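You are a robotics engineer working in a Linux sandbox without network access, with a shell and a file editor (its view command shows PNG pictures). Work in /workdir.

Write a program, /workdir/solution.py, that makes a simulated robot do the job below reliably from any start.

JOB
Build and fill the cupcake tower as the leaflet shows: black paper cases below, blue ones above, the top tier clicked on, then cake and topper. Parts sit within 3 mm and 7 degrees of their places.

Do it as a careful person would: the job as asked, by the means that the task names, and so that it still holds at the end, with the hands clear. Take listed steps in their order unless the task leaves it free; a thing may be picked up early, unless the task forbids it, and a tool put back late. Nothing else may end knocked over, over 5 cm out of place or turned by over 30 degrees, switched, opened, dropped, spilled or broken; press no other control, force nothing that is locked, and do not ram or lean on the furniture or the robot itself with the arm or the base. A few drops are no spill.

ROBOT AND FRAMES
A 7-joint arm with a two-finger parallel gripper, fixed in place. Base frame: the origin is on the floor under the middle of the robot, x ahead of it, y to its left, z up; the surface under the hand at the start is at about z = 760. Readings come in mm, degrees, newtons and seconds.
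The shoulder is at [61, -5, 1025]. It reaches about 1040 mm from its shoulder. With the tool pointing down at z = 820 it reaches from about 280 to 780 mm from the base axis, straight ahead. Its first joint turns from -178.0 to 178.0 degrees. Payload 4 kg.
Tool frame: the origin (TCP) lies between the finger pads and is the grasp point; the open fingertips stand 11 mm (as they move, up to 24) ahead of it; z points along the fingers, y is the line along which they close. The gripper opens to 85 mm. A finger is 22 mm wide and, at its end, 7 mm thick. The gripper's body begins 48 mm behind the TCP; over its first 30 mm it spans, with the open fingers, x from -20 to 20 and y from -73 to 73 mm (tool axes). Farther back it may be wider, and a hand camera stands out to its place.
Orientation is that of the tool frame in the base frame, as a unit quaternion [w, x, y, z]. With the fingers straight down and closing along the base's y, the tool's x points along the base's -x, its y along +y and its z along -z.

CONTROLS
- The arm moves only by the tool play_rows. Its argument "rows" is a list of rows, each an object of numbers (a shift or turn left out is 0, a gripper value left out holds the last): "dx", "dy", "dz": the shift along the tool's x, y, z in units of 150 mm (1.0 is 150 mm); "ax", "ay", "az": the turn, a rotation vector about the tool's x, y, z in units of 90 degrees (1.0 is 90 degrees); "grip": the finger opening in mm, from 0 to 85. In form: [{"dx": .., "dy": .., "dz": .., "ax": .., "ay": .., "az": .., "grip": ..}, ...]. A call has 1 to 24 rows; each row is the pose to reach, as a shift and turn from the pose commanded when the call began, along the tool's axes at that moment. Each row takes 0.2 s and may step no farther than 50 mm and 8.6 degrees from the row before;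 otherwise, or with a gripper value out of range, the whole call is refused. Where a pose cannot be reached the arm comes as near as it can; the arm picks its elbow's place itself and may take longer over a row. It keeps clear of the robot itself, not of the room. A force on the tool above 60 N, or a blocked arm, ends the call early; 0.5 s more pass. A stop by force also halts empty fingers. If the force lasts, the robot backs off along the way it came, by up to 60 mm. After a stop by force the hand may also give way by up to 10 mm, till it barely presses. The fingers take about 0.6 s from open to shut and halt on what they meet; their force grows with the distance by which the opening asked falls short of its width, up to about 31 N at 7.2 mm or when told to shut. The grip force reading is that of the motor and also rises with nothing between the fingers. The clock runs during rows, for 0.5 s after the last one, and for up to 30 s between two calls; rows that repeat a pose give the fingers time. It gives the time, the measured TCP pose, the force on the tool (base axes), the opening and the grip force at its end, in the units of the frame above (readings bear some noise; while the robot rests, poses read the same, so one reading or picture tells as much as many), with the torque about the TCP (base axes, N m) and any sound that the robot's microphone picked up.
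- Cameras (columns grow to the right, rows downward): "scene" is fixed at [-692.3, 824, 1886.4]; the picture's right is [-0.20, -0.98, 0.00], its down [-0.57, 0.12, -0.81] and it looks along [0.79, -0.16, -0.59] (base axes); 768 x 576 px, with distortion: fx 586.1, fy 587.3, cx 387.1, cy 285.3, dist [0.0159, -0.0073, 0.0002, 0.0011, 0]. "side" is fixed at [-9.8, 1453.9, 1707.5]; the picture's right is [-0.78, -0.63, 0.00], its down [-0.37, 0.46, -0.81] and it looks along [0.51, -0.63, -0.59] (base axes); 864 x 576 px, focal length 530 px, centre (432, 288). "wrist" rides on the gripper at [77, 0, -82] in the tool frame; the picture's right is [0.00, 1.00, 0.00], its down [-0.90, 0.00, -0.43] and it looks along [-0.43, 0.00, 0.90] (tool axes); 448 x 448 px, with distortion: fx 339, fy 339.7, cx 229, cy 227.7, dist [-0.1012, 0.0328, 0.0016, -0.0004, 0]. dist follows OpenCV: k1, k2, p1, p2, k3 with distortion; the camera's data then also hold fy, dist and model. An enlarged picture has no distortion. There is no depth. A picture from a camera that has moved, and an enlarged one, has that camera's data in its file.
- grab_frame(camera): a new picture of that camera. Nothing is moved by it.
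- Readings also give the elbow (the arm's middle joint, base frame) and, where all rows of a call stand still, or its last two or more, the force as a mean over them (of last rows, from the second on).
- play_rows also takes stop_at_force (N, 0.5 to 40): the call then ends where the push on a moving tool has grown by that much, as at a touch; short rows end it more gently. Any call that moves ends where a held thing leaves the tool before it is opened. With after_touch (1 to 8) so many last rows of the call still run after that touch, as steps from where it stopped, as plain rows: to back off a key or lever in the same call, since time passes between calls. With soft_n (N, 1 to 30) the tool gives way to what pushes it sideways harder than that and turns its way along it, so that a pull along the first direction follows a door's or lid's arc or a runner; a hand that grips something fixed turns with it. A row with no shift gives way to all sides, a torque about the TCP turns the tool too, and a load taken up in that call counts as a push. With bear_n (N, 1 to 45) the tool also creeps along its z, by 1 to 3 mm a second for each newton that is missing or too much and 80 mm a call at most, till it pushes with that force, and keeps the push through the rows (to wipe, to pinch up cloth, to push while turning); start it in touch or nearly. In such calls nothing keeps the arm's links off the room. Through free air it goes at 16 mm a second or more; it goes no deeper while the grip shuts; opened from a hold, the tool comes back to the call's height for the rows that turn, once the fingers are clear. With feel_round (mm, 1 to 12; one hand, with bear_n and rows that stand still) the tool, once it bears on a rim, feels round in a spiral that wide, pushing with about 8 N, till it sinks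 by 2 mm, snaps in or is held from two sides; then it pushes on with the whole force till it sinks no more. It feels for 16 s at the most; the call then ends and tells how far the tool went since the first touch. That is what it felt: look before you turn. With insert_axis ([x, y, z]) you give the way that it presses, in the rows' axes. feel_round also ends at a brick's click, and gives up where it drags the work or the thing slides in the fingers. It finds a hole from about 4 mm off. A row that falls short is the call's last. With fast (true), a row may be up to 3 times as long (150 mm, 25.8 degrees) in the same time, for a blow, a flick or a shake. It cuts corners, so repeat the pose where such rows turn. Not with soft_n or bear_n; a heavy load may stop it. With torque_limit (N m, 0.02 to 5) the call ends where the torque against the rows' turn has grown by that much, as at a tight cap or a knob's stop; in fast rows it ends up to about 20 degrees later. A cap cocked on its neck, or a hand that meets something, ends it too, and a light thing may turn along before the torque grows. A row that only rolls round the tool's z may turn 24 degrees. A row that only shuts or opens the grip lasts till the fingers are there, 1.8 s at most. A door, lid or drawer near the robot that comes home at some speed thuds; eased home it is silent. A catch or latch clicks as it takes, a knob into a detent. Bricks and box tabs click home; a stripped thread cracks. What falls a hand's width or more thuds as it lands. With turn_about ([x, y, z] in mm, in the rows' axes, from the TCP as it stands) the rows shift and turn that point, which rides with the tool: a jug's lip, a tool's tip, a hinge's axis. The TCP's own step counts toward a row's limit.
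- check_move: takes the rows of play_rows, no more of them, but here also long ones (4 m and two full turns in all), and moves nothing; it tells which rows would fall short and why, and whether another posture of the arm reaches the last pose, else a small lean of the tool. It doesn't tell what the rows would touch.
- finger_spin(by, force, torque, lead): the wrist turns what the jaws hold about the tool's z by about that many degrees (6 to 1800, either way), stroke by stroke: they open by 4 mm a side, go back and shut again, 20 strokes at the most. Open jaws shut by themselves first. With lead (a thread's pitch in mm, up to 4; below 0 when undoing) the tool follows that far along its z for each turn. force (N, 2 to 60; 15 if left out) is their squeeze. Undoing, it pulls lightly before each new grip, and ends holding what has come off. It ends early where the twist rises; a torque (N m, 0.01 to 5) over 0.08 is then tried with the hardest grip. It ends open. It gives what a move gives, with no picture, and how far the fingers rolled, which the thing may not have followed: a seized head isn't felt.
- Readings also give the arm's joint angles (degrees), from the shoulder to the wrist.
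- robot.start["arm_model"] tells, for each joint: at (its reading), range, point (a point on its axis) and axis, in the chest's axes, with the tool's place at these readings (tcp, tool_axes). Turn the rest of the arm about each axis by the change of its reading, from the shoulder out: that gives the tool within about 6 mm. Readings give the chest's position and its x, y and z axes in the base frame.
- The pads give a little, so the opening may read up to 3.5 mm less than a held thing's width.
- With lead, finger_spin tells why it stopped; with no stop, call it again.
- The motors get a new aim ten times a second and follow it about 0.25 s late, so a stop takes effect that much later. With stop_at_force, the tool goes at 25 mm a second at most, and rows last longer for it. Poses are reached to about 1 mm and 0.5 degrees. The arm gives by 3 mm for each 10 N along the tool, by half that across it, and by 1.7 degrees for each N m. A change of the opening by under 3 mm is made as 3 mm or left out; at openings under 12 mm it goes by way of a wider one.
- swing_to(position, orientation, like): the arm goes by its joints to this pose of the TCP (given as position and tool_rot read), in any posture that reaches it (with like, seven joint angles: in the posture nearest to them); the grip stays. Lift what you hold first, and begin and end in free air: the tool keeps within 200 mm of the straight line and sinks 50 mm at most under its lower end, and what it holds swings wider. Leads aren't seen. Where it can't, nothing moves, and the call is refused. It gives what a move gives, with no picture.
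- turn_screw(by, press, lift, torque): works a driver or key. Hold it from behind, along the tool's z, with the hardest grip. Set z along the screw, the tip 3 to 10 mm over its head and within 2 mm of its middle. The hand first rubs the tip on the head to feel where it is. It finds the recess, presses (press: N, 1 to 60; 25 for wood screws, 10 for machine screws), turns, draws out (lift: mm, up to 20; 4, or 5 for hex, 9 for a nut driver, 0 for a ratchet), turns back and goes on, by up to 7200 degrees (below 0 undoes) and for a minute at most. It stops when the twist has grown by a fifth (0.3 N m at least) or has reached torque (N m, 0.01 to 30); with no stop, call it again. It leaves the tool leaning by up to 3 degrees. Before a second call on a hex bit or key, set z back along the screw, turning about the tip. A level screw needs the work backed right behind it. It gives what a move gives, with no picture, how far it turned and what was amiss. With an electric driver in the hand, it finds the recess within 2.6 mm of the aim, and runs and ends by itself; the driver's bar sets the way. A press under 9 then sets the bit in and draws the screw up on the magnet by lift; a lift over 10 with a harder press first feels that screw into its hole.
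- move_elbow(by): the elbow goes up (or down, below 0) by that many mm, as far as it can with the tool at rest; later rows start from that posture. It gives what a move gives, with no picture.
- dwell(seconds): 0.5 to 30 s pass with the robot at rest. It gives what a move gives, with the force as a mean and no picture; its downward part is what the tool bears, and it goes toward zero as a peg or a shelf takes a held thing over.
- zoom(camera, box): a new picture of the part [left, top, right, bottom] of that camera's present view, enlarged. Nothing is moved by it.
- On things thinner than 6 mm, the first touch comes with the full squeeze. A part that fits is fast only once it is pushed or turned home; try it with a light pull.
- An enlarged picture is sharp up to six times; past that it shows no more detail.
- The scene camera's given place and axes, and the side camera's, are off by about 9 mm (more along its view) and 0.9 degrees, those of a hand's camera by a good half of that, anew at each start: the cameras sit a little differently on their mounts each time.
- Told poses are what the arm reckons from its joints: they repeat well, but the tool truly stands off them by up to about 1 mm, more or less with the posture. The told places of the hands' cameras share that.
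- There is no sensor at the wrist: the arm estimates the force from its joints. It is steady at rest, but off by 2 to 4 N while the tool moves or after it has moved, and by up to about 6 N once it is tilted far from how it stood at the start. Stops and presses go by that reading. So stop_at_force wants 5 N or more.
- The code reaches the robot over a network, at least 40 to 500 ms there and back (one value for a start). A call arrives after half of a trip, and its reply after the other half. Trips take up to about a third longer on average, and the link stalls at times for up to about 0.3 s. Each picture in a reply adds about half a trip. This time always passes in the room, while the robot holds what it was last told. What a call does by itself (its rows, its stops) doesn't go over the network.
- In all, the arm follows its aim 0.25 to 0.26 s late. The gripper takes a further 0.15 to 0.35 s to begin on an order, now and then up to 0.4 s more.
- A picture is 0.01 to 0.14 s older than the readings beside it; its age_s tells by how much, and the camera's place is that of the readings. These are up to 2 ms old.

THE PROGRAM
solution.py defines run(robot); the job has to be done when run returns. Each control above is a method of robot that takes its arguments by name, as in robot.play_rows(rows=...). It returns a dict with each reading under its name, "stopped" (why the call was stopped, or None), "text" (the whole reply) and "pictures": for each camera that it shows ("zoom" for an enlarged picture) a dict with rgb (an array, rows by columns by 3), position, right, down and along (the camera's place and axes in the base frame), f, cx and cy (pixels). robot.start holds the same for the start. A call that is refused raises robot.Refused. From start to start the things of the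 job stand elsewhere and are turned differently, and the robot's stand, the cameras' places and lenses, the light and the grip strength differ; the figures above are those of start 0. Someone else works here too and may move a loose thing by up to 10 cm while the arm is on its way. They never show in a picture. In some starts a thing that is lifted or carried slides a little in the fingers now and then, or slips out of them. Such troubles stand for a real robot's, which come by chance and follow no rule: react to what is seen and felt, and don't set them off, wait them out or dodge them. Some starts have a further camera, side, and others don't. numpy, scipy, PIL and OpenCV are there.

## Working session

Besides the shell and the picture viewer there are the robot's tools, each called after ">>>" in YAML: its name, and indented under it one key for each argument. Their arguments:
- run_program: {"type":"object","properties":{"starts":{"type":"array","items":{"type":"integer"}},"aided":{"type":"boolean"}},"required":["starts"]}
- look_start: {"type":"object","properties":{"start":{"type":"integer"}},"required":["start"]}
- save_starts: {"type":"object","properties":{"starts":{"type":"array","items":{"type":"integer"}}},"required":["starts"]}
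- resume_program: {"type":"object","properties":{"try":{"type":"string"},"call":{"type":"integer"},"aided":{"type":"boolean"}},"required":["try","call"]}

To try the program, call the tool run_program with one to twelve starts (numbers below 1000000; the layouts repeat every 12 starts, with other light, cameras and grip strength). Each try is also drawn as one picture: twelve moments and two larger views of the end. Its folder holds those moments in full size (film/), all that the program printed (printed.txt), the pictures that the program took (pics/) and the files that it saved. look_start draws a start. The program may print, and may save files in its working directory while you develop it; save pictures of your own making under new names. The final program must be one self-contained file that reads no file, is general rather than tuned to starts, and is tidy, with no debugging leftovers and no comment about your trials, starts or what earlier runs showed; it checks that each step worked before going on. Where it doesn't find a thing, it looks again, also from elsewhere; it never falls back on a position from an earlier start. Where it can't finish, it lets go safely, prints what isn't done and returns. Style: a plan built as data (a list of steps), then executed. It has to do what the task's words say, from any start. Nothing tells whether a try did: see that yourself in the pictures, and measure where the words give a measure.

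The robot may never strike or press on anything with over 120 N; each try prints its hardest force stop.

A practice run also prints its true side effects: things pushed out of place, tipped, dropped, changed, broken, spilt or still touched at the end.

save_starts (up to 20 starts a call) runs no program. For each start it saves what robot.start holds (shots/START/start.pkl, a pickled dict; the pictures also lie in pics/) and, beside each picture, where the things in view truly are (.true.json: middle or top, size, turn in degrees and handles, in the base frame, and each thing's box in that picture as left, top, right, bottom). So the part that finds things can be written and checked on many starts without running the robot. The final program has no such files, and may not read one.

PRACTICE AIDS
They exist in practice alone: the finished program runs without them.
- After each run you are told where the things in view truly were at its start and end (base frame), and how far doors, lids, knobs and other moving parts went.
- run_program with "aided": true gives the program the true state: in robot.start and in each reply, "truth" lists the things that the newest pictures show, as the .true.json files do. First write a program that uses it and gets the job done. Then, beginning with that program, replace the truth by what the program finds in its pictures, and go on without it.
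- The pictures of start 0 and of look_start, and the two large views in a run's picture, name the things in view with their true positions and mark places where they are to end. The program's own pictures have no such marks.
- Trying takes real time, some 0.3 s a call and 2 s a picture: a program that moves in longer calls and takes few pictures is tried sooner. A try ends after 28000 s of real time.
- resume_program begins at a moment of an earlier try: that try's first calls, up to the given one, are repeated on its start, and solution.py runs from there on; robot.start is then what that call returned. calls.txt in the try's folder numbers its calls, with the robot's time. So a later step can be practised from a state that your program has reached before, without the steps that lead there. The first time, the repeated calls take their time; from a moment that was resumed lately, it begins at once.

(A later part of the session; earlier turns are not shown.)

```bash
cd /workdir && wc -l src/* && cat build.py dev.py exp7.py ed.py
```

```text
   91 src/a_geom.py
   74 src/b_shape.py
  110 src/c_kinds.py
  141 src/d_view.py
   57 src/e_fit.py
  144 src/f_find.py
  212 src/g_arm.py
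  158 src/h_eyes.py
  438 src/i_build.py
 1425 total
import glob,sys
s=''.join(open(f).read() for f in sorted(glob.glob('/workdir/src/*.py')))
for f in sys.argv[1:]: s+='\n\n'+open(f).read()
open('/workdir/solution.py','w').write(s.rstrip()+'\n')
# ---- development helpers (not part of the final program)
import pickle, time as _time
_LOG=[]
def P(*a):
    with open('log.txt','a') as f: f.write(' '.join(str(x) for x in a)+'\n')
class Spy:
    """logs every call and keeps the pictures"""
    def __init__(s,robot): s._r=robot; s.start=robot.start; s.Refused=robot.Refused; s.state=robot.start; s.truth=robot.start.get('truth'); s.n=0
    def __getattr__(s,name):
        def call(**kw):
            r=getattr(s._r,name)(**kw); s.n+=1
            if r.get('truth'): s.truth=r['truth']
            if 'position' in r:
                s.state=r
                extra=[l for l in r['text'].split('\n') if l.split(':')[0] not in ('clock','position','tool_rot','ft_force','ft_torque','opening','grip_force','joint angles','elbow','chest position','chest axes') and not l.startswith('joints allow')]
                o={k:v for k,v in kw.items() if k!='rows'}
                g=kw['rows'][-1].get('grip') if 'rows' in kw else None
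                P('  #%d'%s.n,name[:4],len(kw.get('rows',[])),'g=%.1f'%g if g is not None else '',o or '',r['clock'],r['position'],'j',[int(round(x)) for x in r['joint angles']],'F',r['ft_force'],'o',r['opening'],r['grip_force'],r['stopped'] or '',extra or '')
            elif r['pictures']:
                pic=list(r['pictures'].values())[0]
                _LOG.append(dict(n=s.n,tag=TAG[0],pic=pic,state={k:v for k,v in s.state.items() if k not in('pictures','truth','arm_model')},truth=r.get('truth')))
                P('  #%d'%s.n,'pic',len(_LOG)-1,TAG[0],kw.get('box'))
            else: P('  #%d'%s.n,name,r['text'][:200])
            return r
        return call
    def save(s): pickle.dump(_LOG,open('log.pkl','wb'))
TAG=['']
def sh(T): return f'{T[:3,3].round(1)} y{bearing(T[:3,0]):.1f} t{tilt_of(T):.1f}'
def DEBUG(what,name,T,T0,met,rt):
    D=inv(T0)@T; P(what,name[-12:],sh(T),'d',(T[:3,3]-T0[:3,3]).round(1),turn_of(T@inv(T0)).round(1),'met %.2f rate %.2f'%(met,rt))
def dump(b): pickle.dump(dict(mount=b.eyes.mount,white=b.eyes.white,table=b.room.table,cloth=b.room.cloth,things=[(t.kind.name,t.pose) for t in b.room.things]),open('state.pkl','wb'))
KINDS={k.name:k for k in (BOTTOM,MIDDLE,TOP,CAKE,RED_PILLAR,BLUE_PILLAR,TOPPER,CHOCOLATE,VANILLA)}
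_SNAPS={}
def snap(b,i):
    """the builder's state before step i, for resume_program"""
    r=b.robot; th=b.room.things
    _SNAPS[i]=dict(n=r.n,mount=b.eyes.mount,white=b.eyes.white,table=b.room.table,level=b.room.level,cloth=None if b.room.cloth is None else b.room.cloth.astype(np.float16),
        things=[(t.kind.name,t.pose,t.seated) for t in th],done=[th.index(s.thing) if s.thing else None for s in b.plan],
        start={k:v for k,v in r.start.items() if k in('arm_model','chest position')},wrist={k:(v if k!='rgb' else v.shape) for k,v in b.eyes.wrist.items()})
    pickle.dump(_SNAPS,open('snaps.pkl','wb'))
def restore(robot,S):
    robot.start=dict(robot.start,**S['start']); robot.start['pictures']={'wrist':dict(S['wrist'],rgb=np.zeros(S['wrist']['rgb'],np.uint8))}; robot.n=S['n']
    b=Builder(robot,make_plan()); b.eyes.mount,b.eyes.white=S['mount'],S['white']; b.room.table,b.room.level,b.room.cloth=S['table'],S['level'],S['cloth'].astype(float)
    b.room.things=[Thing(KINDS[n],T,s) for n,T,s in S['things']]
    for s,k in zip(b.plan,S['done']): s.thing=None if k is None else b.room.things[k]
    return b
SKIP=(); RESUME=None; LAST=99
def run(robot):
    robot=Spy(robot)
    if RESUME:
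        import base64,zlib
        first,S=pickle.loads(zlib.decompress(base64.b64decode(RESUME))); b=restore(robot,S); dump(b)
    else: first,b=0,Builder(robot,make_plan())
    try:
        for i,step in enumerate(b.plan):
            if i<first or i in SKIP or i>LAST: continue
            snap(b,i); P('=== step',i,step.kind.name,'call',robot.n); f=b.carry_out(step)
            if i==0: dump(b)
            if f: b.hand.let_go(); P('FAILED',f); print('FAILED',i,f); break
        else: print('DONE')
    finally: robot.save()
def sub(f,a,b):
    f='/workdir/src/'+f if '/' not in f else f
    s=open(f).read(); assert s.count(a)==1,(f,a,s.count(a)); open(f,'w').write(s.replace(a,b))
```

```bash
cd /workdir && cat src/a_geom.py src/b_shape.py src/c_kinds.py
```

```text
import itertools
from collections import Counter
from dataclasses import dataclass, field
from functools import cached_property

import cv2
import numpy as np
from scipy.ndimage import distance_transform_edt, gaussian_filter1d, map_coordinates
from scipy.spatial.transform import Rotation

# ---------------------------------------------------------------- poses (4 x 4; mm, degrees)

X, Y, Z = np.eye(3)


def pose(at=(0, 0, 0), turn=(0, 0, 0)):
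    """A pose from a place and a rotation vector."""
    T = np.eye(4)
    T[:3, :3] = Rotation.from_rotvec(np.asarray(turn, float), degrees=True).as_matrix()
    T[:3, 3] = at
    return T


def spin(angle):
    return pose(turn=Z * angle)


def placed(T, at):
    """The orientation of T at another place."""
    T = T.copy()
    T[:3, 3] = at
    return T


def raised(T, height):
    return placed(T, T[:3, 3] + Z * height)


def inv(T):
    return np.linalg.inv(T)


def apply(T, points):
    return np.asarray(points, float) @ T[:3, :3].T + T[:3, 3]


def turn_of(T):
    return Rotation.from_matrix(T[:3, :3]).as_rotvec(degrees=True)


def norm(v):
    return np.linalg.norm(v, axis=-1)


def unit(v):
    return v / np.maximum(norm(v), 1e-9)[..., None]


def angle_between(a, b):
    return np.degrees(2 * np.arctan2(norm(unit(a) - unit(b)), norm(unit(a) + unit(b))))


def tilt_of(T):
    return angle_between(T[:3, 2], Z)


def bearing(v):
    return np.degrees(np.arctan2(v[1], v[0]))


def heading(angle):
    angle = np.radians(angle)
    return np.stack([np.cos(angle), np.sin(angle), np.zeros_like(angle)], -1)


def wrap(angle, period=360.0):
    return (angle + period / 2) % period - period / 2


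def aligned(T, axis):
    """T turned the shortest way, in place, so that its z lies along the axis."""
    turn = unit(np.cross(T[:3, 2], axis) + 1e-9 * T[:3, 0]) * angle_between(T[:3, 2], axis)
    return placed(pose(turn=turn) @ T, T[:3, 3])


def outside(*gaps):
    """Distance to a body from the distances to its square-set faces."""
    gaps = np.stack(gaps)
    return np.sqrt(np.sum(np.maximum(gaps, 0) ** 2, 0)) + np.minimum(gaps.max(0), 0)


# ---------------------------------------------------------------- shapes

WHITE, RED, SKY, NAVY, BLACK, TAN, FLORAL, SHADE, BACKGROUND, CLOTH, UNKNOWN, TRIM = range(12)
PAINT = np.array([(225, 220, 215), (205, 35, 35), (130, 180, 210), (25, 30, 75), (35, 30, 35), (270, 225, 155),
                  (95, 125, 180), (150, 145, 140), (110, 120, 125), (15, 60, 145), (0, 0, 0), (0, 0, 0)], float)
PAINT = np.c_[PAINT, 130 * (np.arange(len(PAINT)) == FLORAL)]       # red, green, blue and how patterned it is


class Lathe:
    """A turned surface: corners (radius, height, colour of the stretch that follows), about the z of a frame."""

    def __init__(self, corners, frame=np.eye(4), holes=(), stripes=0):
        corners = np.array(corners, float)
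        self.corners, self.colours = corners[:, :2], corners[:-1, 2].astype(int)
        self.frame, self.into = frame, inv(frame)
        self.holes, self.stripes = holes, stripes

    def cast(self, eye, rays):
        """Distance to the first hit of each ray, and the colour there."""
        o, d = apply(self.into, eye), (rays @ self.into[:3, :3].T)[:, None, :]
        start, step = self.corners[:-1], np.diff(self.corners, axis=0)
        nr, nz = unit(step)[:, 1], -unit(step)[:, 0]
        level = nr * start[:, 0] + nz * start[:, 1]
        rest = level - nz * o[2]
        a = nr ** 2 * (d[..., 0] ** 2 + d[..., 1] ** 2) - (nz * d[..., 2]) ** 2
        b = nr ** 2 * (o[0] * d[..., 0] + o[1] * d[..., 1]) + rest * nz * d[..., 2]
        c = nr ** 2 * (o[0] ** 2 + o[1] ** 2) - rest ** 2
        root = np.sqrt(np.maximum(b * b - a * c, 0))
        t = np.stack([-b - root, -b + root]) / np.where(np.abs(a) < 1e-12, 1e-12, a)
        x, y, z = (o[k] + t * d[..., k] for k in range(3))
        r = np.hypot(x, y)
        share = ((r - start[:, 0]) * step[:, 0] + (z - start[:, 1]) * step[:, 1]) / norm(step) ** 2
        hit = (t > 0) & (share >= 0) & (share <= 1) & (np.abs(nr * r + nz * z - level) < 1e-2)
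        for hx, hy, radius in self.holes:
            hit &= np.hypot(x - hx, y - hy) > radius
        t = np.where(hit, t, np.inf).min(axis=0)
        depth, colour = t.min(axis=1), self.colours[t.argmin(axis=1)]
        if self.stripes:
            p = o + np.where(np.isfinite(depth), depth, 0)[:, None] * d[:, 0]
            sector = np.floor(np.arctan2(p[:, 1], p[:, 0]) * self.stripes / np.pi)
            colour = np.where(sector % 2 == 1, RED, colour)
        return depth, colour

    def edges(self, eye, spacing):
        """Where edges may show from the eye: rows of (place along the profile, azimuth, runs round the axis)."""
        o, rows = apply(self.into, eye), []
        for i, (r, z) in enumerate(self.corners):
            count = int(min(2 * np.pi * r / spacing, 120))
            rows += [(i, 2 * np.pi * k / count, 1) for k in range(count)]
        for i, (start, step) in enumerate(zip(self.corners, np.diff(self.corners, axis=0))):
            if abs(step[1]) > 1e-6:
                reach = (start[0] + step[0] / step[1] * (o[2] - start[1])) / max(np.hypot(o[0], o[1]), 1e-6)
                count = int(round(norm(step) / spacing)) * (abs(reach) < 1)
                rows += [(i + (k + .5) / count, np.arctan2(o[1], o[0]) + side * np.arccos(reach), 0)
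                         for k in range(count) for side in (-1, 1)]
            if self.stripes:
                rows += [(i + .5, k * np.pi / self.stripes, 0) for k in range(2 * self.stripes)]
        return np.array(rows).reshape(-1, 3)

    def points(self, along, azimuth):
        r, z = (np.interp(along, np.arange(len(self.corners)), column) for column in self.corners.T)
        return apply(self.frame, np.stack([r * np.cos(azimuth), r * np.sin(azimuth), z], -1))


def cast(lathes, T, eye, rays):
    """First hits of rays on a shape that stands at T."""
    depth, colour = np.full(len(rays), np.inf), np.full(len(rays), BACKGROUND)
    eye, rays = apply(inv(T), eye), rays @ inv(T)[:3, :3].T
    for lathe in lathes:
        d, c = lathe.cast(eye, rays)
        depth, colour = np.minimum(d, depth), np.where(d < depth, c, colour)
    return depth, colour


# ---------------------------------------------------------------- the parts (origin under the middle, z up)

WELL_RADIUS, WELL_DEPTH, PEG_SIDE, PEG_HEIGHT = 19.4, 5.0, 14.0, 12.0


@dataclass
class Hold:
    """Where the fingers take a part."""
    height: float
    width: float
    dip: float              # how far the fingertips reach past that height
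    squeeze: float = 0.0    # the opening that is asked for; soft parts are held gently
    sides: tuple = None     # the turns about its axis from which it can be taken; None: any


@dataclass(eq=False)
class Kind:
    name: str
    lathes: list            # how it looks
    solids: list            # the room it takes: cylinders (radius, from height, to height)
    holds: tuple = ()       # the best one first
    rests: tuple = ()       # how else than upright it may rest: (tilt, height of the origin, turn about its axis)
    yaws: tuple = (0,)      # the turns about its axis at which it looks different

    @property
    def height(self):
        return max(top for _, _, top in self.solids)

    @property
    def size(self):
        return np.hypot(max(radius for radius, _, _ in self.solids), self.height / 2)


@dataclass(eq=False)
class Thing:
    kind: Kind
    pose: np.ndarray
    seated: bool = False

    @property
    def middle(self):
        return apply(self.pose, Z * self.kind.height / 2)

    def distance(self, points):
        """How far the points are outside it."""
        p = apply(inv(self.pose), points)
        r = np.hypot(p[..., 0], p[..., 1])
        return np.min([outside(r - radius, np.abs(p[..., 2] - (low + high) / 2) - (high - low) / 2)
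                       for radius, low, high in self.kind.solids], axis=0)

    def hull(self, margin=0.0):
        """Points all over it."""
        return apply(self.pose, [r * heading(a) + Z * z for radius, low, high in self.kind.solids
                                 for r in np.arange(radius + margin, 0, -22) for z in (low, (low + high) / 2, high + margin)
                                 for a in np.linspace(0, 360, max(6, int(r / 2.5)), endpoint=False)])


def wells(count, radius, first):
    return [radius * heading(first + 360 / count * k) for k in range(count)]


def square_peg(height):
    return [(10, height, UNKNOWN), (10, height + PEG_HEIGHT, UNKNOWN), (0, height + PEG_HEIGHT, UNKNOWN)]


def plate(radius, low, high):
    return [(0, low, SHADE), (radius, low, RED), (radius, high, RED), (radius - .45, high, WHITE)]


def tier(radius, top, hub, places):
    body = plate(radius, top - 10, top) + [(16.5, top, UNKNOWN), (16.5, hub, UNKNOWN)] + square_peg(hub)
    well = [(0, top - WELL_DEPTH, SKY), (WELL_RADIUS, top - WELL_DEPTH, SHADE), (WELL_RADIUS, top, SHADE)]
    return [Lathe(body, holes=[(x, y, WELL_RADIUS) for x, y, _ in places])] + [Lathe(well, pose(p)) for p in places]


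def pillar(name, band, peg):
    body = [(0, 0, SHADE), (16, 0, WHITE), (16, 16, WHITE), (13.5, 20.5, WHITE), (13.5, 26.1, band),
            (13.5, 42.1, WHITE), (13.5, 51.8, WHITE), (16, 56, WHITE), (16, 62.2, WHITE)]
    return Kind(name, [Lathe(body + peg)], [(16, 0, 62), (10, 62, peg[-1][1])], [Hold(59, 32, 19)], [(90, 16, 0)])


def cupcake(name, case, icing):
    body = [(0, 0, case), (18.2, 0, case), (22.7, 28.6, icing), (22.8, 30, icing), (20.7, 36.3, icing),
            (17, 40.5, UNKNOWN), (17, 47, UNKNOWN), (12, 50, TRIM), (0, 50, TRIM)]
    return Kind(name, [Lathe(body)], [(23, 0, 40), (19, 40, 55)], [Hold(30, 45, 16, 36)], [(81, 17.5, 0)])


def life_ring():
    tube = [(14 + 4.2 * x, 4.2 * y, WHITE) for x, y, _ in heading(np.arange(15, 376, 30))]
    stick = [(0, 0, UNKNOWN), (1.7, 0, UNKNOWN), (1.7, 18, WHITE), (1.7, 33, WHITE)]
    return [Lathe(tube, pose(Z * 50, X * 90) @ spin(67.5), stripes=4), Lathe(stick)]


BOTTOM_WELLS, MIDDLE_WELLS = wells(6, 76.1, 0), wells(4, 52.1, 45)
BOTTOM = Kind("bottom tier", tier(104.65, 28, 36, BOTTOM_WELLS), [(105, 0, 28), (16, 28, 36), (10, 36, 48)], yaws=range(0, 60, 12))
MIDDLE = Kind("middle tier", tier(78.6, 10, 24, MIDDLE_WELLS), [(79, 0, 10), (16, 10, 24), (10, 24, 36)],
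              [Hold(19, 32, 6)], yaws=range(0, 90, 15))
TOP = Kind("top tier", [Lathe(plate(42.5, 12, 20) + [(6.4, 20, WHITE), (6.4, 38, WHITE), (4.4, 40, WHITE), (0, 40, WHITE)])],
           [(16, 0, 12), (43, 12, 20), (6.4, 20, 40)], [Hold(33, 13, 10)], [(25, 0, 0)])
RED_PILLAR = pillar("red banded pillar", RED, square_peg(62.2))
BLUE_PILLAR = pillar("blue banded pillar", NAVY, [(6.6, 62.2, WHITE), (6.6, 69, WHITE), (4.6, 71.2, WHITE), (0, 71.2, WHITE)])
CHOCOLATE = cupcake("cupcake in a black case", BLACK, TAN)
VANILLA = cupcake("cupcake in a blue case", FLORAL, WHITE)
CAKE = Kind("cake", [Lathe([(0, 0, UNKNOWN), (29.3, 0, UNKNOWN), (29.3, 5.5, UNKNOWN), (27.55, 5.5, WHITE), (27.55, 39, WHITE),
                            (26, 42.5, WHITE), (23, 44, WHITE), (2.55, 44, BLACK), (0, 44, BLACK)])],
            [(28.5, 0, 44)], [Hold(26, 55, 16, 45)], [(14, 3, 0), (90, 27.5, 0)])
TOPPER = Kind("topper", life_ring(), [(2, 0, 32), (18, 32, 68)],
              [Hold(50, 8.4, 14, 6.3, (0, 180)), Hold(50, 36.4, 2.5, sides=(90, 270))], [(86, 1.7, 90)], range(0, 180, 22))
```

```bash
cd /workdir && cat src/d_view.py src/e_fit.py src/f_find.py
```

```text
# ---------------------------------------------------------------- pictures

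class View:
    """An enlarged (so undistorted) picture with its camera."""

    def __init__(self, picture, mount=np.eye(4), hidden=(), white=None, blur=4.0):
        self.told = np.eye(4)
        axes = np.array([picture[k] for k in ("right", "down", "along")], float).T
        self.told[:3, :3], self.told[:3, 3] = Rotation.from_matrix(axes).as_matrix(), picture["position"]
        self.camera = self.told @ mount
        self.f, self.centre = picture["f"], np.array([picture["cx"], picture["cy"]])
        self.rgb = np.ascontiguousarray(picture["rgb"])
        self.white, self.blur = self.palest() if white is None else white, blur
        self.open = np.zeros(self.rgb.shape[:2], np.uint8)
        self.open[3:-3, 3:-3] = 1
        for corners in hidden:
            self.open[self.covered(corners)] = 0

    def covered(self, corners):
        """The pixels on which the convex body with these corners lies."""
        hull = cv2.convexHull(np.int32(np.clip(self.project(corners), -2e4, 2e4)))
        return cv2.fillConvexPoly(np.zeros(self.open.shape, np.uint8), hull, 1) > 0

    @property
    def eye(self):
        return self.camera[:3, 3]

    def project(self, points, camera=None):
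        p = apply(inv(self.camera if camera is None else camera), points)
        return self.centre + self.f * p[..., :2] / np.maximum(p[..., 2:], 1.0)

    def rays(self, pixels):
        d = (pixels - self.centre) / self.f
        return unit(np.concatenate([d, np.ones_like(d[..., :1])], -1)) @ self.camera[:3, :3].T

    def index(self, pixels):
        h, w = self.open.shape
        return np.clip(pixels[..., 1] + .5, 0, h - 1).astype(int), np.clip(pixels[..., 0] + .5, 0, w - 1).astype(int)

    def shows(self, pixels):
        return self.open[self.index(pixels)] > 0

    def colours(self, pixels):
        where = [pixels[..., 1], pixels[..., 0]]
        return np.stack([map_coordinates(self.rgb[..., k], where, np.float32, order=1, mode="nearest")
                         for k in range(3)], -1)

    def palest(self):
        """The colour cast, from the palest pixels that aren't burnt out."""
        rgb = self.rgb[::3, ::3].reshape(-1, 3)
        rgb = rgb[rgb.max(axis=1) < 250]
        white = rgb[rgb.min(axis=1) >= np.percentile(rgb.min(axis=1), 90)].mean(axis=0) + 1
        return white / white.max()

    @cached_property
    def likeness(self):
        """For each pixel and each colour of the shapes, how alike they are (0 to 255); also for cloth and wood."""
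        r, g, b = np.moveaxis(cv2.GaussianBlur(self.rgb, (0, 0), .9) / self.white.astype(np.float32) + 12, -1, 0)
        light = np.maximum(np.maximum(r, g), b)
        warm, green = (r - b) / light, (g - (r + b) / 2) / light

        def ramp(value, none, full):
            return np.clip((value - none) / (full - none), 0, 1)

        def near(mask):
            return ramp(cv2.GaussianBlur(mask, (0, 0), self.blur), 0, .12)

        like = {WHITE: ramp(warm, -.3, -.15) * ramp(warm, .33, .2) * ramp(light, 85, 125) * ramp(green, -.15, -.07),
                RED: ramp(green, -.04, -.13) * ramp(warm, .1, .3),
                SKY: ramp(warm, -.65, -.55) * ramp(warm, -.12, -.22) * ramp(green, -.04, -.01) * ramp(light, 80, 115),
                NAVY: ramp(light, 165, 115) * ramp(warm, .3, .15) * ramp(green, 0, -.04),
                BLACK: ramp(light, 135, 90) * ramp(warm, -.45, -.15),
                FLORAL: ramp(warm, -.72, -.58) * ramp(warm, .12, -.05) * ramp(light, 40, 65),
                TAN: ramp(warm, .17, .3) * ramp(green, -.13, -.06) * ramp(light, 65, 95),
                CLOTH: ramp(warm, -.45, -.6)}
        like[BACKGROUND] = np.maximum(like[CLOTH], like[TAN])
        like[UNKNOWN] = near(ramp(like[BACKGROUND], .5, .2))
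        like[TRIM] = near(like[RED]) * near(ramp(light, 125, 85) * (1 - like[RED]) * (1 - like[CLOTH]))
        return np.stack([np.uint8(255 * like.get(colour, 0 * light)) for colour in range(len(PAINT))], -1)


def trace(view, lathes, T, others, pixels):
    """What the model shows at the pixels: distance to the shape, and colour; UNKNOWN where others are in front."""
    rays = view.rays(pixels)
    depth, colour = cast(lathes, T, view.eye, rays)
    own = np.isfinite(depth)
    nearest = depth
    for other in others:
        d, c = cast(other.kind.lathes, other.pose, view.eye, rays)
        colour, own = np.where(d < nearest, c, colour), own & (d >= nearest)
        nearest = np.minimum(d, nearest)
    return nearest, np.where(view.shows(pixels), colour, UNKNOWN), own


def outline(view, lathes, T, others=(), spacing=2.0):
    """The edges that a shape at T should show: points on the shape, pixels, normals, colour steps."""
    eye = apply(inv(T), view.eye)
    rows = [lathe.edges(eye, spacing) for lathe in lathes]
    points = np.vstack([lathe.points(e[:, 0], e[:, 1]) for lathe, e in zip(lathes, rows)])
    onward = np.vstack([lathe.points(e[:, 0] + .01 * (1 - e[:, 2]), e[:, 1] + .01 * e[:, 2])
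                        for lathe, e in zip(lathes, rows)])
    pixels = view.project(apply(T, points))
    normals = unit(view.project(apply(T, onward)) - pixels)[:, ::-1] * [1, -1]
    distance = norm(apply(T, points) - view.eye)
    scale = (view.f / distance)[:, None]
    keep = view.shows(pixels) & (trace(view, lathes, T, others, pixels)[0] > distance - 1.5)
    points, pixels, normals, scale = points[keep], pixels[keep], normals[keep], scale[keep]
    (a, far_a), (b, far_b) = ([trace(view, lathes, T, others, pixels + side * gap * scale * normals)[1]
                               for gap in (.06, .8)] for side in (1, -1))
    for side, colours in ((1, (a, far_a)), (-1, (b, far_b))):
        cloth = view.likeness[(*view.index(pixels + side * (spacing + 1) * scale * normals), CLOTH)] > 128
        for colour in colours:
            colour[cloth & (colour == BACKGROUND)] = CLOTH
    near_step, far_step = PAINT[a] - PAINT[b], PAINT[far_a] - PAINT[far_b]
    step = (near_step + far_step) / 2
    good = (np.max([a, b, far_a, far_b], axis=0) < UNKNOWN) & (np.minimum(norm(near_step), norm(far_step)) > 70)
    good &= angle_between(near_step, far_step) < 42
    return points[good], pixels[good], normals[good], unit(step[good]), scale[good, 0]


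def find_edges(view, pixels, normals, steps, scale, reach):
    """Searches across each expected edge; gives the offset (pixels) and the strength of the best step in colour."""
    half = max(reach * np.median(scale), 2.5)
    pitch = max(half / 16, .5)
    offsets = np.arange(-int(half / pitch) - 6, int(half / pitch) + 7) * pitch
    along = normals[:, ::-1] * [1, -1] * np.maximum(.5 * scale, 1)[:, None]
    lines = pixels[:, None] + offsets[:, None] * normals[:, None]
    most = 4 if steps[:, 3].any() else 1
    band = np.array([view.colours(lines + k * along[:, None]) for k in range(-most, most + 1)])
    profile = np.dstack([band[most - 1:most + 2].mean(axis=0), 2.5 * band[..., 0].std(axis=0)])
    profile[steps[:, 3] != 0, :, :3] = band[:, steps[:, 3] != 0].mean(axis=0)
    width = max(1.0, 1.5 * pitch) / pitch
    slope = gaussian_filter1d(np.einsum("nkc,nc->nk", profile, steps), width, order=1, mode="nearest") * width * 2.5
    peaks = (slope >= np.roll(slope, 1, 1)) & (slope >= np.roll(slope, -1, 1)) & (np.abs(offsets) <= half)
    rated = np.where(peaks & view.shows(lines), np.minimum(slope, 90 + .2 * slope), 0) * np.exp(-(offsets / half) ** 2)
    best, n = np.clip(rated.argmax(axis=1), 1, len(offsets) - 2), np.arange(len(pixels))
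    low, mid, high = slope[n, best - 1], slope[n, best], slope[n, best + 1]
    shift = np.clip(.5 * (high - low) / np.maximum(2 * mid - low - high, 1e-6), -1, 1)
    return offsets[best] + shift * pitch, np.where(rated[n, best] > 0, mid, 0)


def nudged(T, frame, change):
    """T shifted and turned by six numbers along the axes, and about the origin, of a frame."""
    return frame @ pose(change[:3], change[3:6]) @ inv(frame) @ T


def fit(views, lathes, T, frame, slack, reaches, others=(), mount=None):
    """Moves a shape until its edges meet those in the views.

    slack: how far each of the six numbers of the change is expected to go. With a mount, the camera's place
    on the hand is fitted too. Gives the pose, the share of the expected edges that were met, and the mount.
    """
    slack = np.r_[slack, [8, 8, 12, 1, 1, 1] if mount is not None else []]
    free, change, met = slack > 0, np.zeros(len(slack)), 0.0

    def spread(values):
        full = np.zeros(len(slack))
        full[free] = values * slack[free]
        return full

    def camera(view, change):
        return view.camera if mount is None else view.told @ mount @ pose(change[6:9], change[9:])

    for reach in reaches:
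        matches = []
        for view in views:
            view.camera = camera(view, change)
            points, pixels, normals, steps, scale = outline(view, lathes, nudged(T, frame, change), others,
                                                            max(1.5, reach * .6))
            if len(points):
                offset, strength = find_edges(view, pixels, normals, steps, scale, reach)
                matches.append((view, points, pixels + offset[:, None] * normals, normals, scale, strength > 16))
        if sum(m[-1].sum() for m in matches) < 8:
            return nudged(T, frame, change), 0.0, mount
        seen = np.concatenate([m[-1] for m in matches])

        def misses(values):
            change = spread(values)
            S = nudged(T, frame, change)
            return np.concatenate([np.sum((view.project(apply(S, points), camera(view, change)) - found) * normals, 1) / scale
                                   for view, points, found, normals, scale, _ in matches])

        values, noise = change[free] / slack[free], max(reach / 4, .2)
        for _ in range(5):
            miss = misses(values)
            J = np.stack([(misses(values + 1e-3 * e) - miss) * 1e3 for e in np.eye(len(values))], 1)
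            weight = seen / (1 + (miss / noise) ** 2) / (3 * noise) ** 2
            values = values - np.linalg.solve(J.T * weight @ J + np.eye(len(values)), J.T * weight @ miss + values)
        change = spread(values)
        tolerance = np.concatenate([.45 + .6 / m[4] for m in matches])
        met = np.mean(seen & (np.abs(misses(values)) < tolerance))
    if mount is not None:
        for view in views:
            view.camera = camera(view, change)
        mount = mount @ pose(change[6:9], change[9:])
    return nudged(T, frame, change), met, mount


# ---------------------------------------------------------------- finding the parts

def rate(views, kind, stance, places, ring=True, samples=17):
    """How well a part fits the colours of the views, from 0 to 1, with its middle over each of the places.

    stance: its pose with the middle over the origin. ring: the table should show all round it.
    """
    hits, counts = np.zeros((2, len(places), len(PAINT)))
    middles = places + apply(stance, Z * kind.height / 2)
    steps = np.linspace(-1, 1, samples) * (kind.size + 6)
    square = np.stack(np.meshgrid(steps, steps), -1).reshape(-1, 2)
    for view in views:
        pixels = view.project(middles)
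        depth = apply(inv(view.camera), middles)[:, 2]
        shown = np.flatnonzero(view.shows(pixels) & (depth > 60) & (view.f * kind.size / depth > 22))
        tiles = np.floor(pixels[shown] / (.2 * view.f)) @ [1, 1000]
        for tile in np.unique(tiles):
            group = shown[tiles == tile]
            model = group[norm(pixels[group] - pixels[group].mean(axis=0)).argmin()]
            offsets = square * view.f / depth[model] * norm(middles[model] - view.eye) / depth[model]
            colour = cast(kind.lathes, pose(places[model]) @ stance, view.eye, view.rays(pixels[model] + offsets))[1]
            near = cv2.dilate(np.uint8(colour != BACKGROUND).reshape(samples, -1), np.ones((1 + 2 * ring,) * 2)).ravel() > 0
            used = near & (colour != UNKNOWN) & (colour != SHADE)
            index = view.index(pixels[group, None] + offsets[used])
            sort = np.eye(len(PAINT))[colour[used]]
            counts[group] += view.open[index] @ sort
            hits[group] += view.open[index] * (view.likeness[(*index, colour[used])] / 255) @ sort
    weight = counts / (counts + 4 + .06 * counts.sum(axis=1, keepdims=True))
    score = np.exp(np.sum(weight * np.log(.02 + hits / np.maximum(counts, 1)), 1) / np.maximum(weight.sum(axis=1), 1e-6))
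    return score * (counts.sum(axis=1) > 25)


def share(views, points, colour):
    """How much the points look like the colour, as a mean over the views that show them."""
    total, count = np.zeros((2, *points.shape[:-1]))
    for view in views:
        index = view.index(view.project(points))
        total += view.open[index] * (view.likeness[(*index, colour)] / 255)
        count += view.open[index]
    return total / np.maximum(count, 1)


def stances(kind, upright):
    """The ways in which a part may rest with its middle over the origin."""
    if upright:
        return [spin(yaw) for yaw in kind.yaws]
    ways = [spin(yaw) @ pose(Z * height, Y * tilt) @ spin(roll)
            for tilt, height, roll in kind.rests for yaw in range(0, 360, 20 if tilt > 45 else 45)]
    return [pose(apply(way, Z * kind.height / 2) * [-1, -1, 0]) @ way for way in ways]


def guesses(views, kind, places, upright, most):
    """The likeliest poses of a part over the places."""
    ways = stances(kind, upright)
    if ways:
        places = places[share(views, places + apply(ways[0], Z * kind.height * (.7 if upright else .5)), UNKNOWN) > .6]
    if not ways or not len(places):
        return []
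    scores = np.array([rate(views, kind, way, places) for way in ways])
    best, found = scores.max(axis=0), []
    while len(found) < most and best.max() > .42:
        i = best.argmax()
        found.append(pose(places[i]) @ ways[scores[:, i].argmax()])
        best[norm(places - places[i]) < .8 * kind.size] = 0
    return found


def refine(views, kind, T, others, slack=(6, 6, 5, 6, 6, 10), reaches=(9, 5, 2.5, 1.2)):
    """A part's pose, fitted to the nearest views, and how sure that is, from 0 to 1."""
    middle = apply(T, Z * kind.height / 2)
    if len(views) > 2:
        views = sorted((view for view in views if view.shows(view.project(middle))), key=lambda view: norm(view.eye - middle))[:4]
    others = [other for other in others if norm(other.middle - middle) < other.kind.size + kind.size + 40]
    T, met, _ = fit(views, kind.lathes, T, placed(T, middle), np.array(slack) * [1, 1, 1, 1, 1, len(kind.yaws) > 1], reaches, others)
    return T, met


def overlap(a, b):
    return min(a.distance(b.hull()).min(), b.distance(a.hull()).min()) < -6 or norm(a.middle - b.middle) < 20


def find(views, kinds, places, known):
    """Looks for parts of these kinds: first for those that clearly stand upright, then for the others."""
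    found, maybe = [], []
    for upright, needed in ((True, .62), (False, .35)):
        missing = Counter(kinds) - Counter(thing.kind for thing in found)
        for thing in known + found:
            places = places[thing.distance(places + Z * 15) > 5]
        for kind, count in missing.items():
            for T in guesses(views, kind, places, upright, count + 5):
                T, met = refine(views, kind, T, known + found)
                alike = rate(views, kind, T, np.zeros((1, 3)))[0]
                maybe.append((met * alike ** 2, met * (alike > .55), Thing(kind, T)))
        for _, met, thing in sorted(maybe, key=lambda entry: -entry[0]):
            if met > needed and missing[thing.kind] and not any(overlap(thing, other) for other in known + found):
                found.append(thing)
                missing[thing.kind] -= 1
    return found


def peg_scores(views, T, yaws):
    """How strongly the edges of a square peg that stands at T show, for each turn of it."""
    half, top = PEG_SIDE / 2, PEG_HEIGHT
    s = np.linspace(-.8, .8, 9)[:, None]
    # each edge: its middle, half its length, and the normals of the two faces that meet there
    edges = [((half - 1.5, 0, top), Y * (half - 1.5), Z, X + Z), ((half, 0, top - 1.5), Y * half, X + Z, X),
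             ((half, 0, 0), Y * half, X, X), ((half, half, top / 2 - .8), Z * (top / 2 - .8), X, Y)]
    scores = np.zeros(len(yaws))
    for view in views:
        scale = view.f / norm(view.eye - T[:3, 3])
        grey = np.log(cv2.GaussianBlur(view.rgb.mean(axis=2), (0, 0), max(.15 * scale, .7)) + 20)
        for i, yaw in enumerate(yaws):
            for side in range(4):
                S = T @ spin(yaw + 90 * side)
                eye = apply(inv(S), view.eye)
                for middle, run, *faces in edges:
                    line = view.project(apply(S, middle + s * run))
                    if max(unit(eye - middle) @ face for face in faces) > .05 and view.shows(line).all():
                        normal = unit(line[-1] - line[0])[::-1] * [1, -1]
                        band = line[:, None] + np.linspace(-.75, .75, 7)[:, None] * scale * normal
                        profile = map_coordinates(grey, [band[..., 1], band[..., 0]], order=1)
                        step = np.abs(np.median(profile[:, 2:] - profile[:, :-2], axis=0)).max()
                        scores[i] += np.sqrt(step) * norm(line[-1] - line[0]) / scale
    return scores


def leaflet_foot(views, centre):
    """The table's frame, from the straight edge between cloth and paper behind the bottom tier; and how clear that is."""
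    def step(along, normal, at):
        points = at + along
        return share(views, points - 4 * normal, CLOTH) * share(views, points + 4 * normal, WHITE)

    angles, distances = bearing(centre) + np.arange(-80, 80), np.arange(110, 300, 2.0)
    normals = heading(angles)[:, None, None]
    scores = step(np.cross(normals, Z) * np.arange(-130, 131, 10)[:, None], normals,
                  centre + normals * distances[:, None, None]).mean(axis=2)
    i, j = np.unravel_index(gaussian_filter1d(scores, 1).argmax(), scores.shape)
    table = pose(centre + heading(angles[i]) * distances[j], Z * (angles[i] - 90))
    aside = np.arange(-360, 361, 4.0)
    paper = step(aside[:, None] * table[:3, 0], table[:3, 1], table[:3, 3]) - .3
    middle = aside[np.convolve(paper, np.ones(int(LEAFLET_WIDTH / 4)), "same").argmax()]
    return table @ pose(X * middle), scores[i, j]
```

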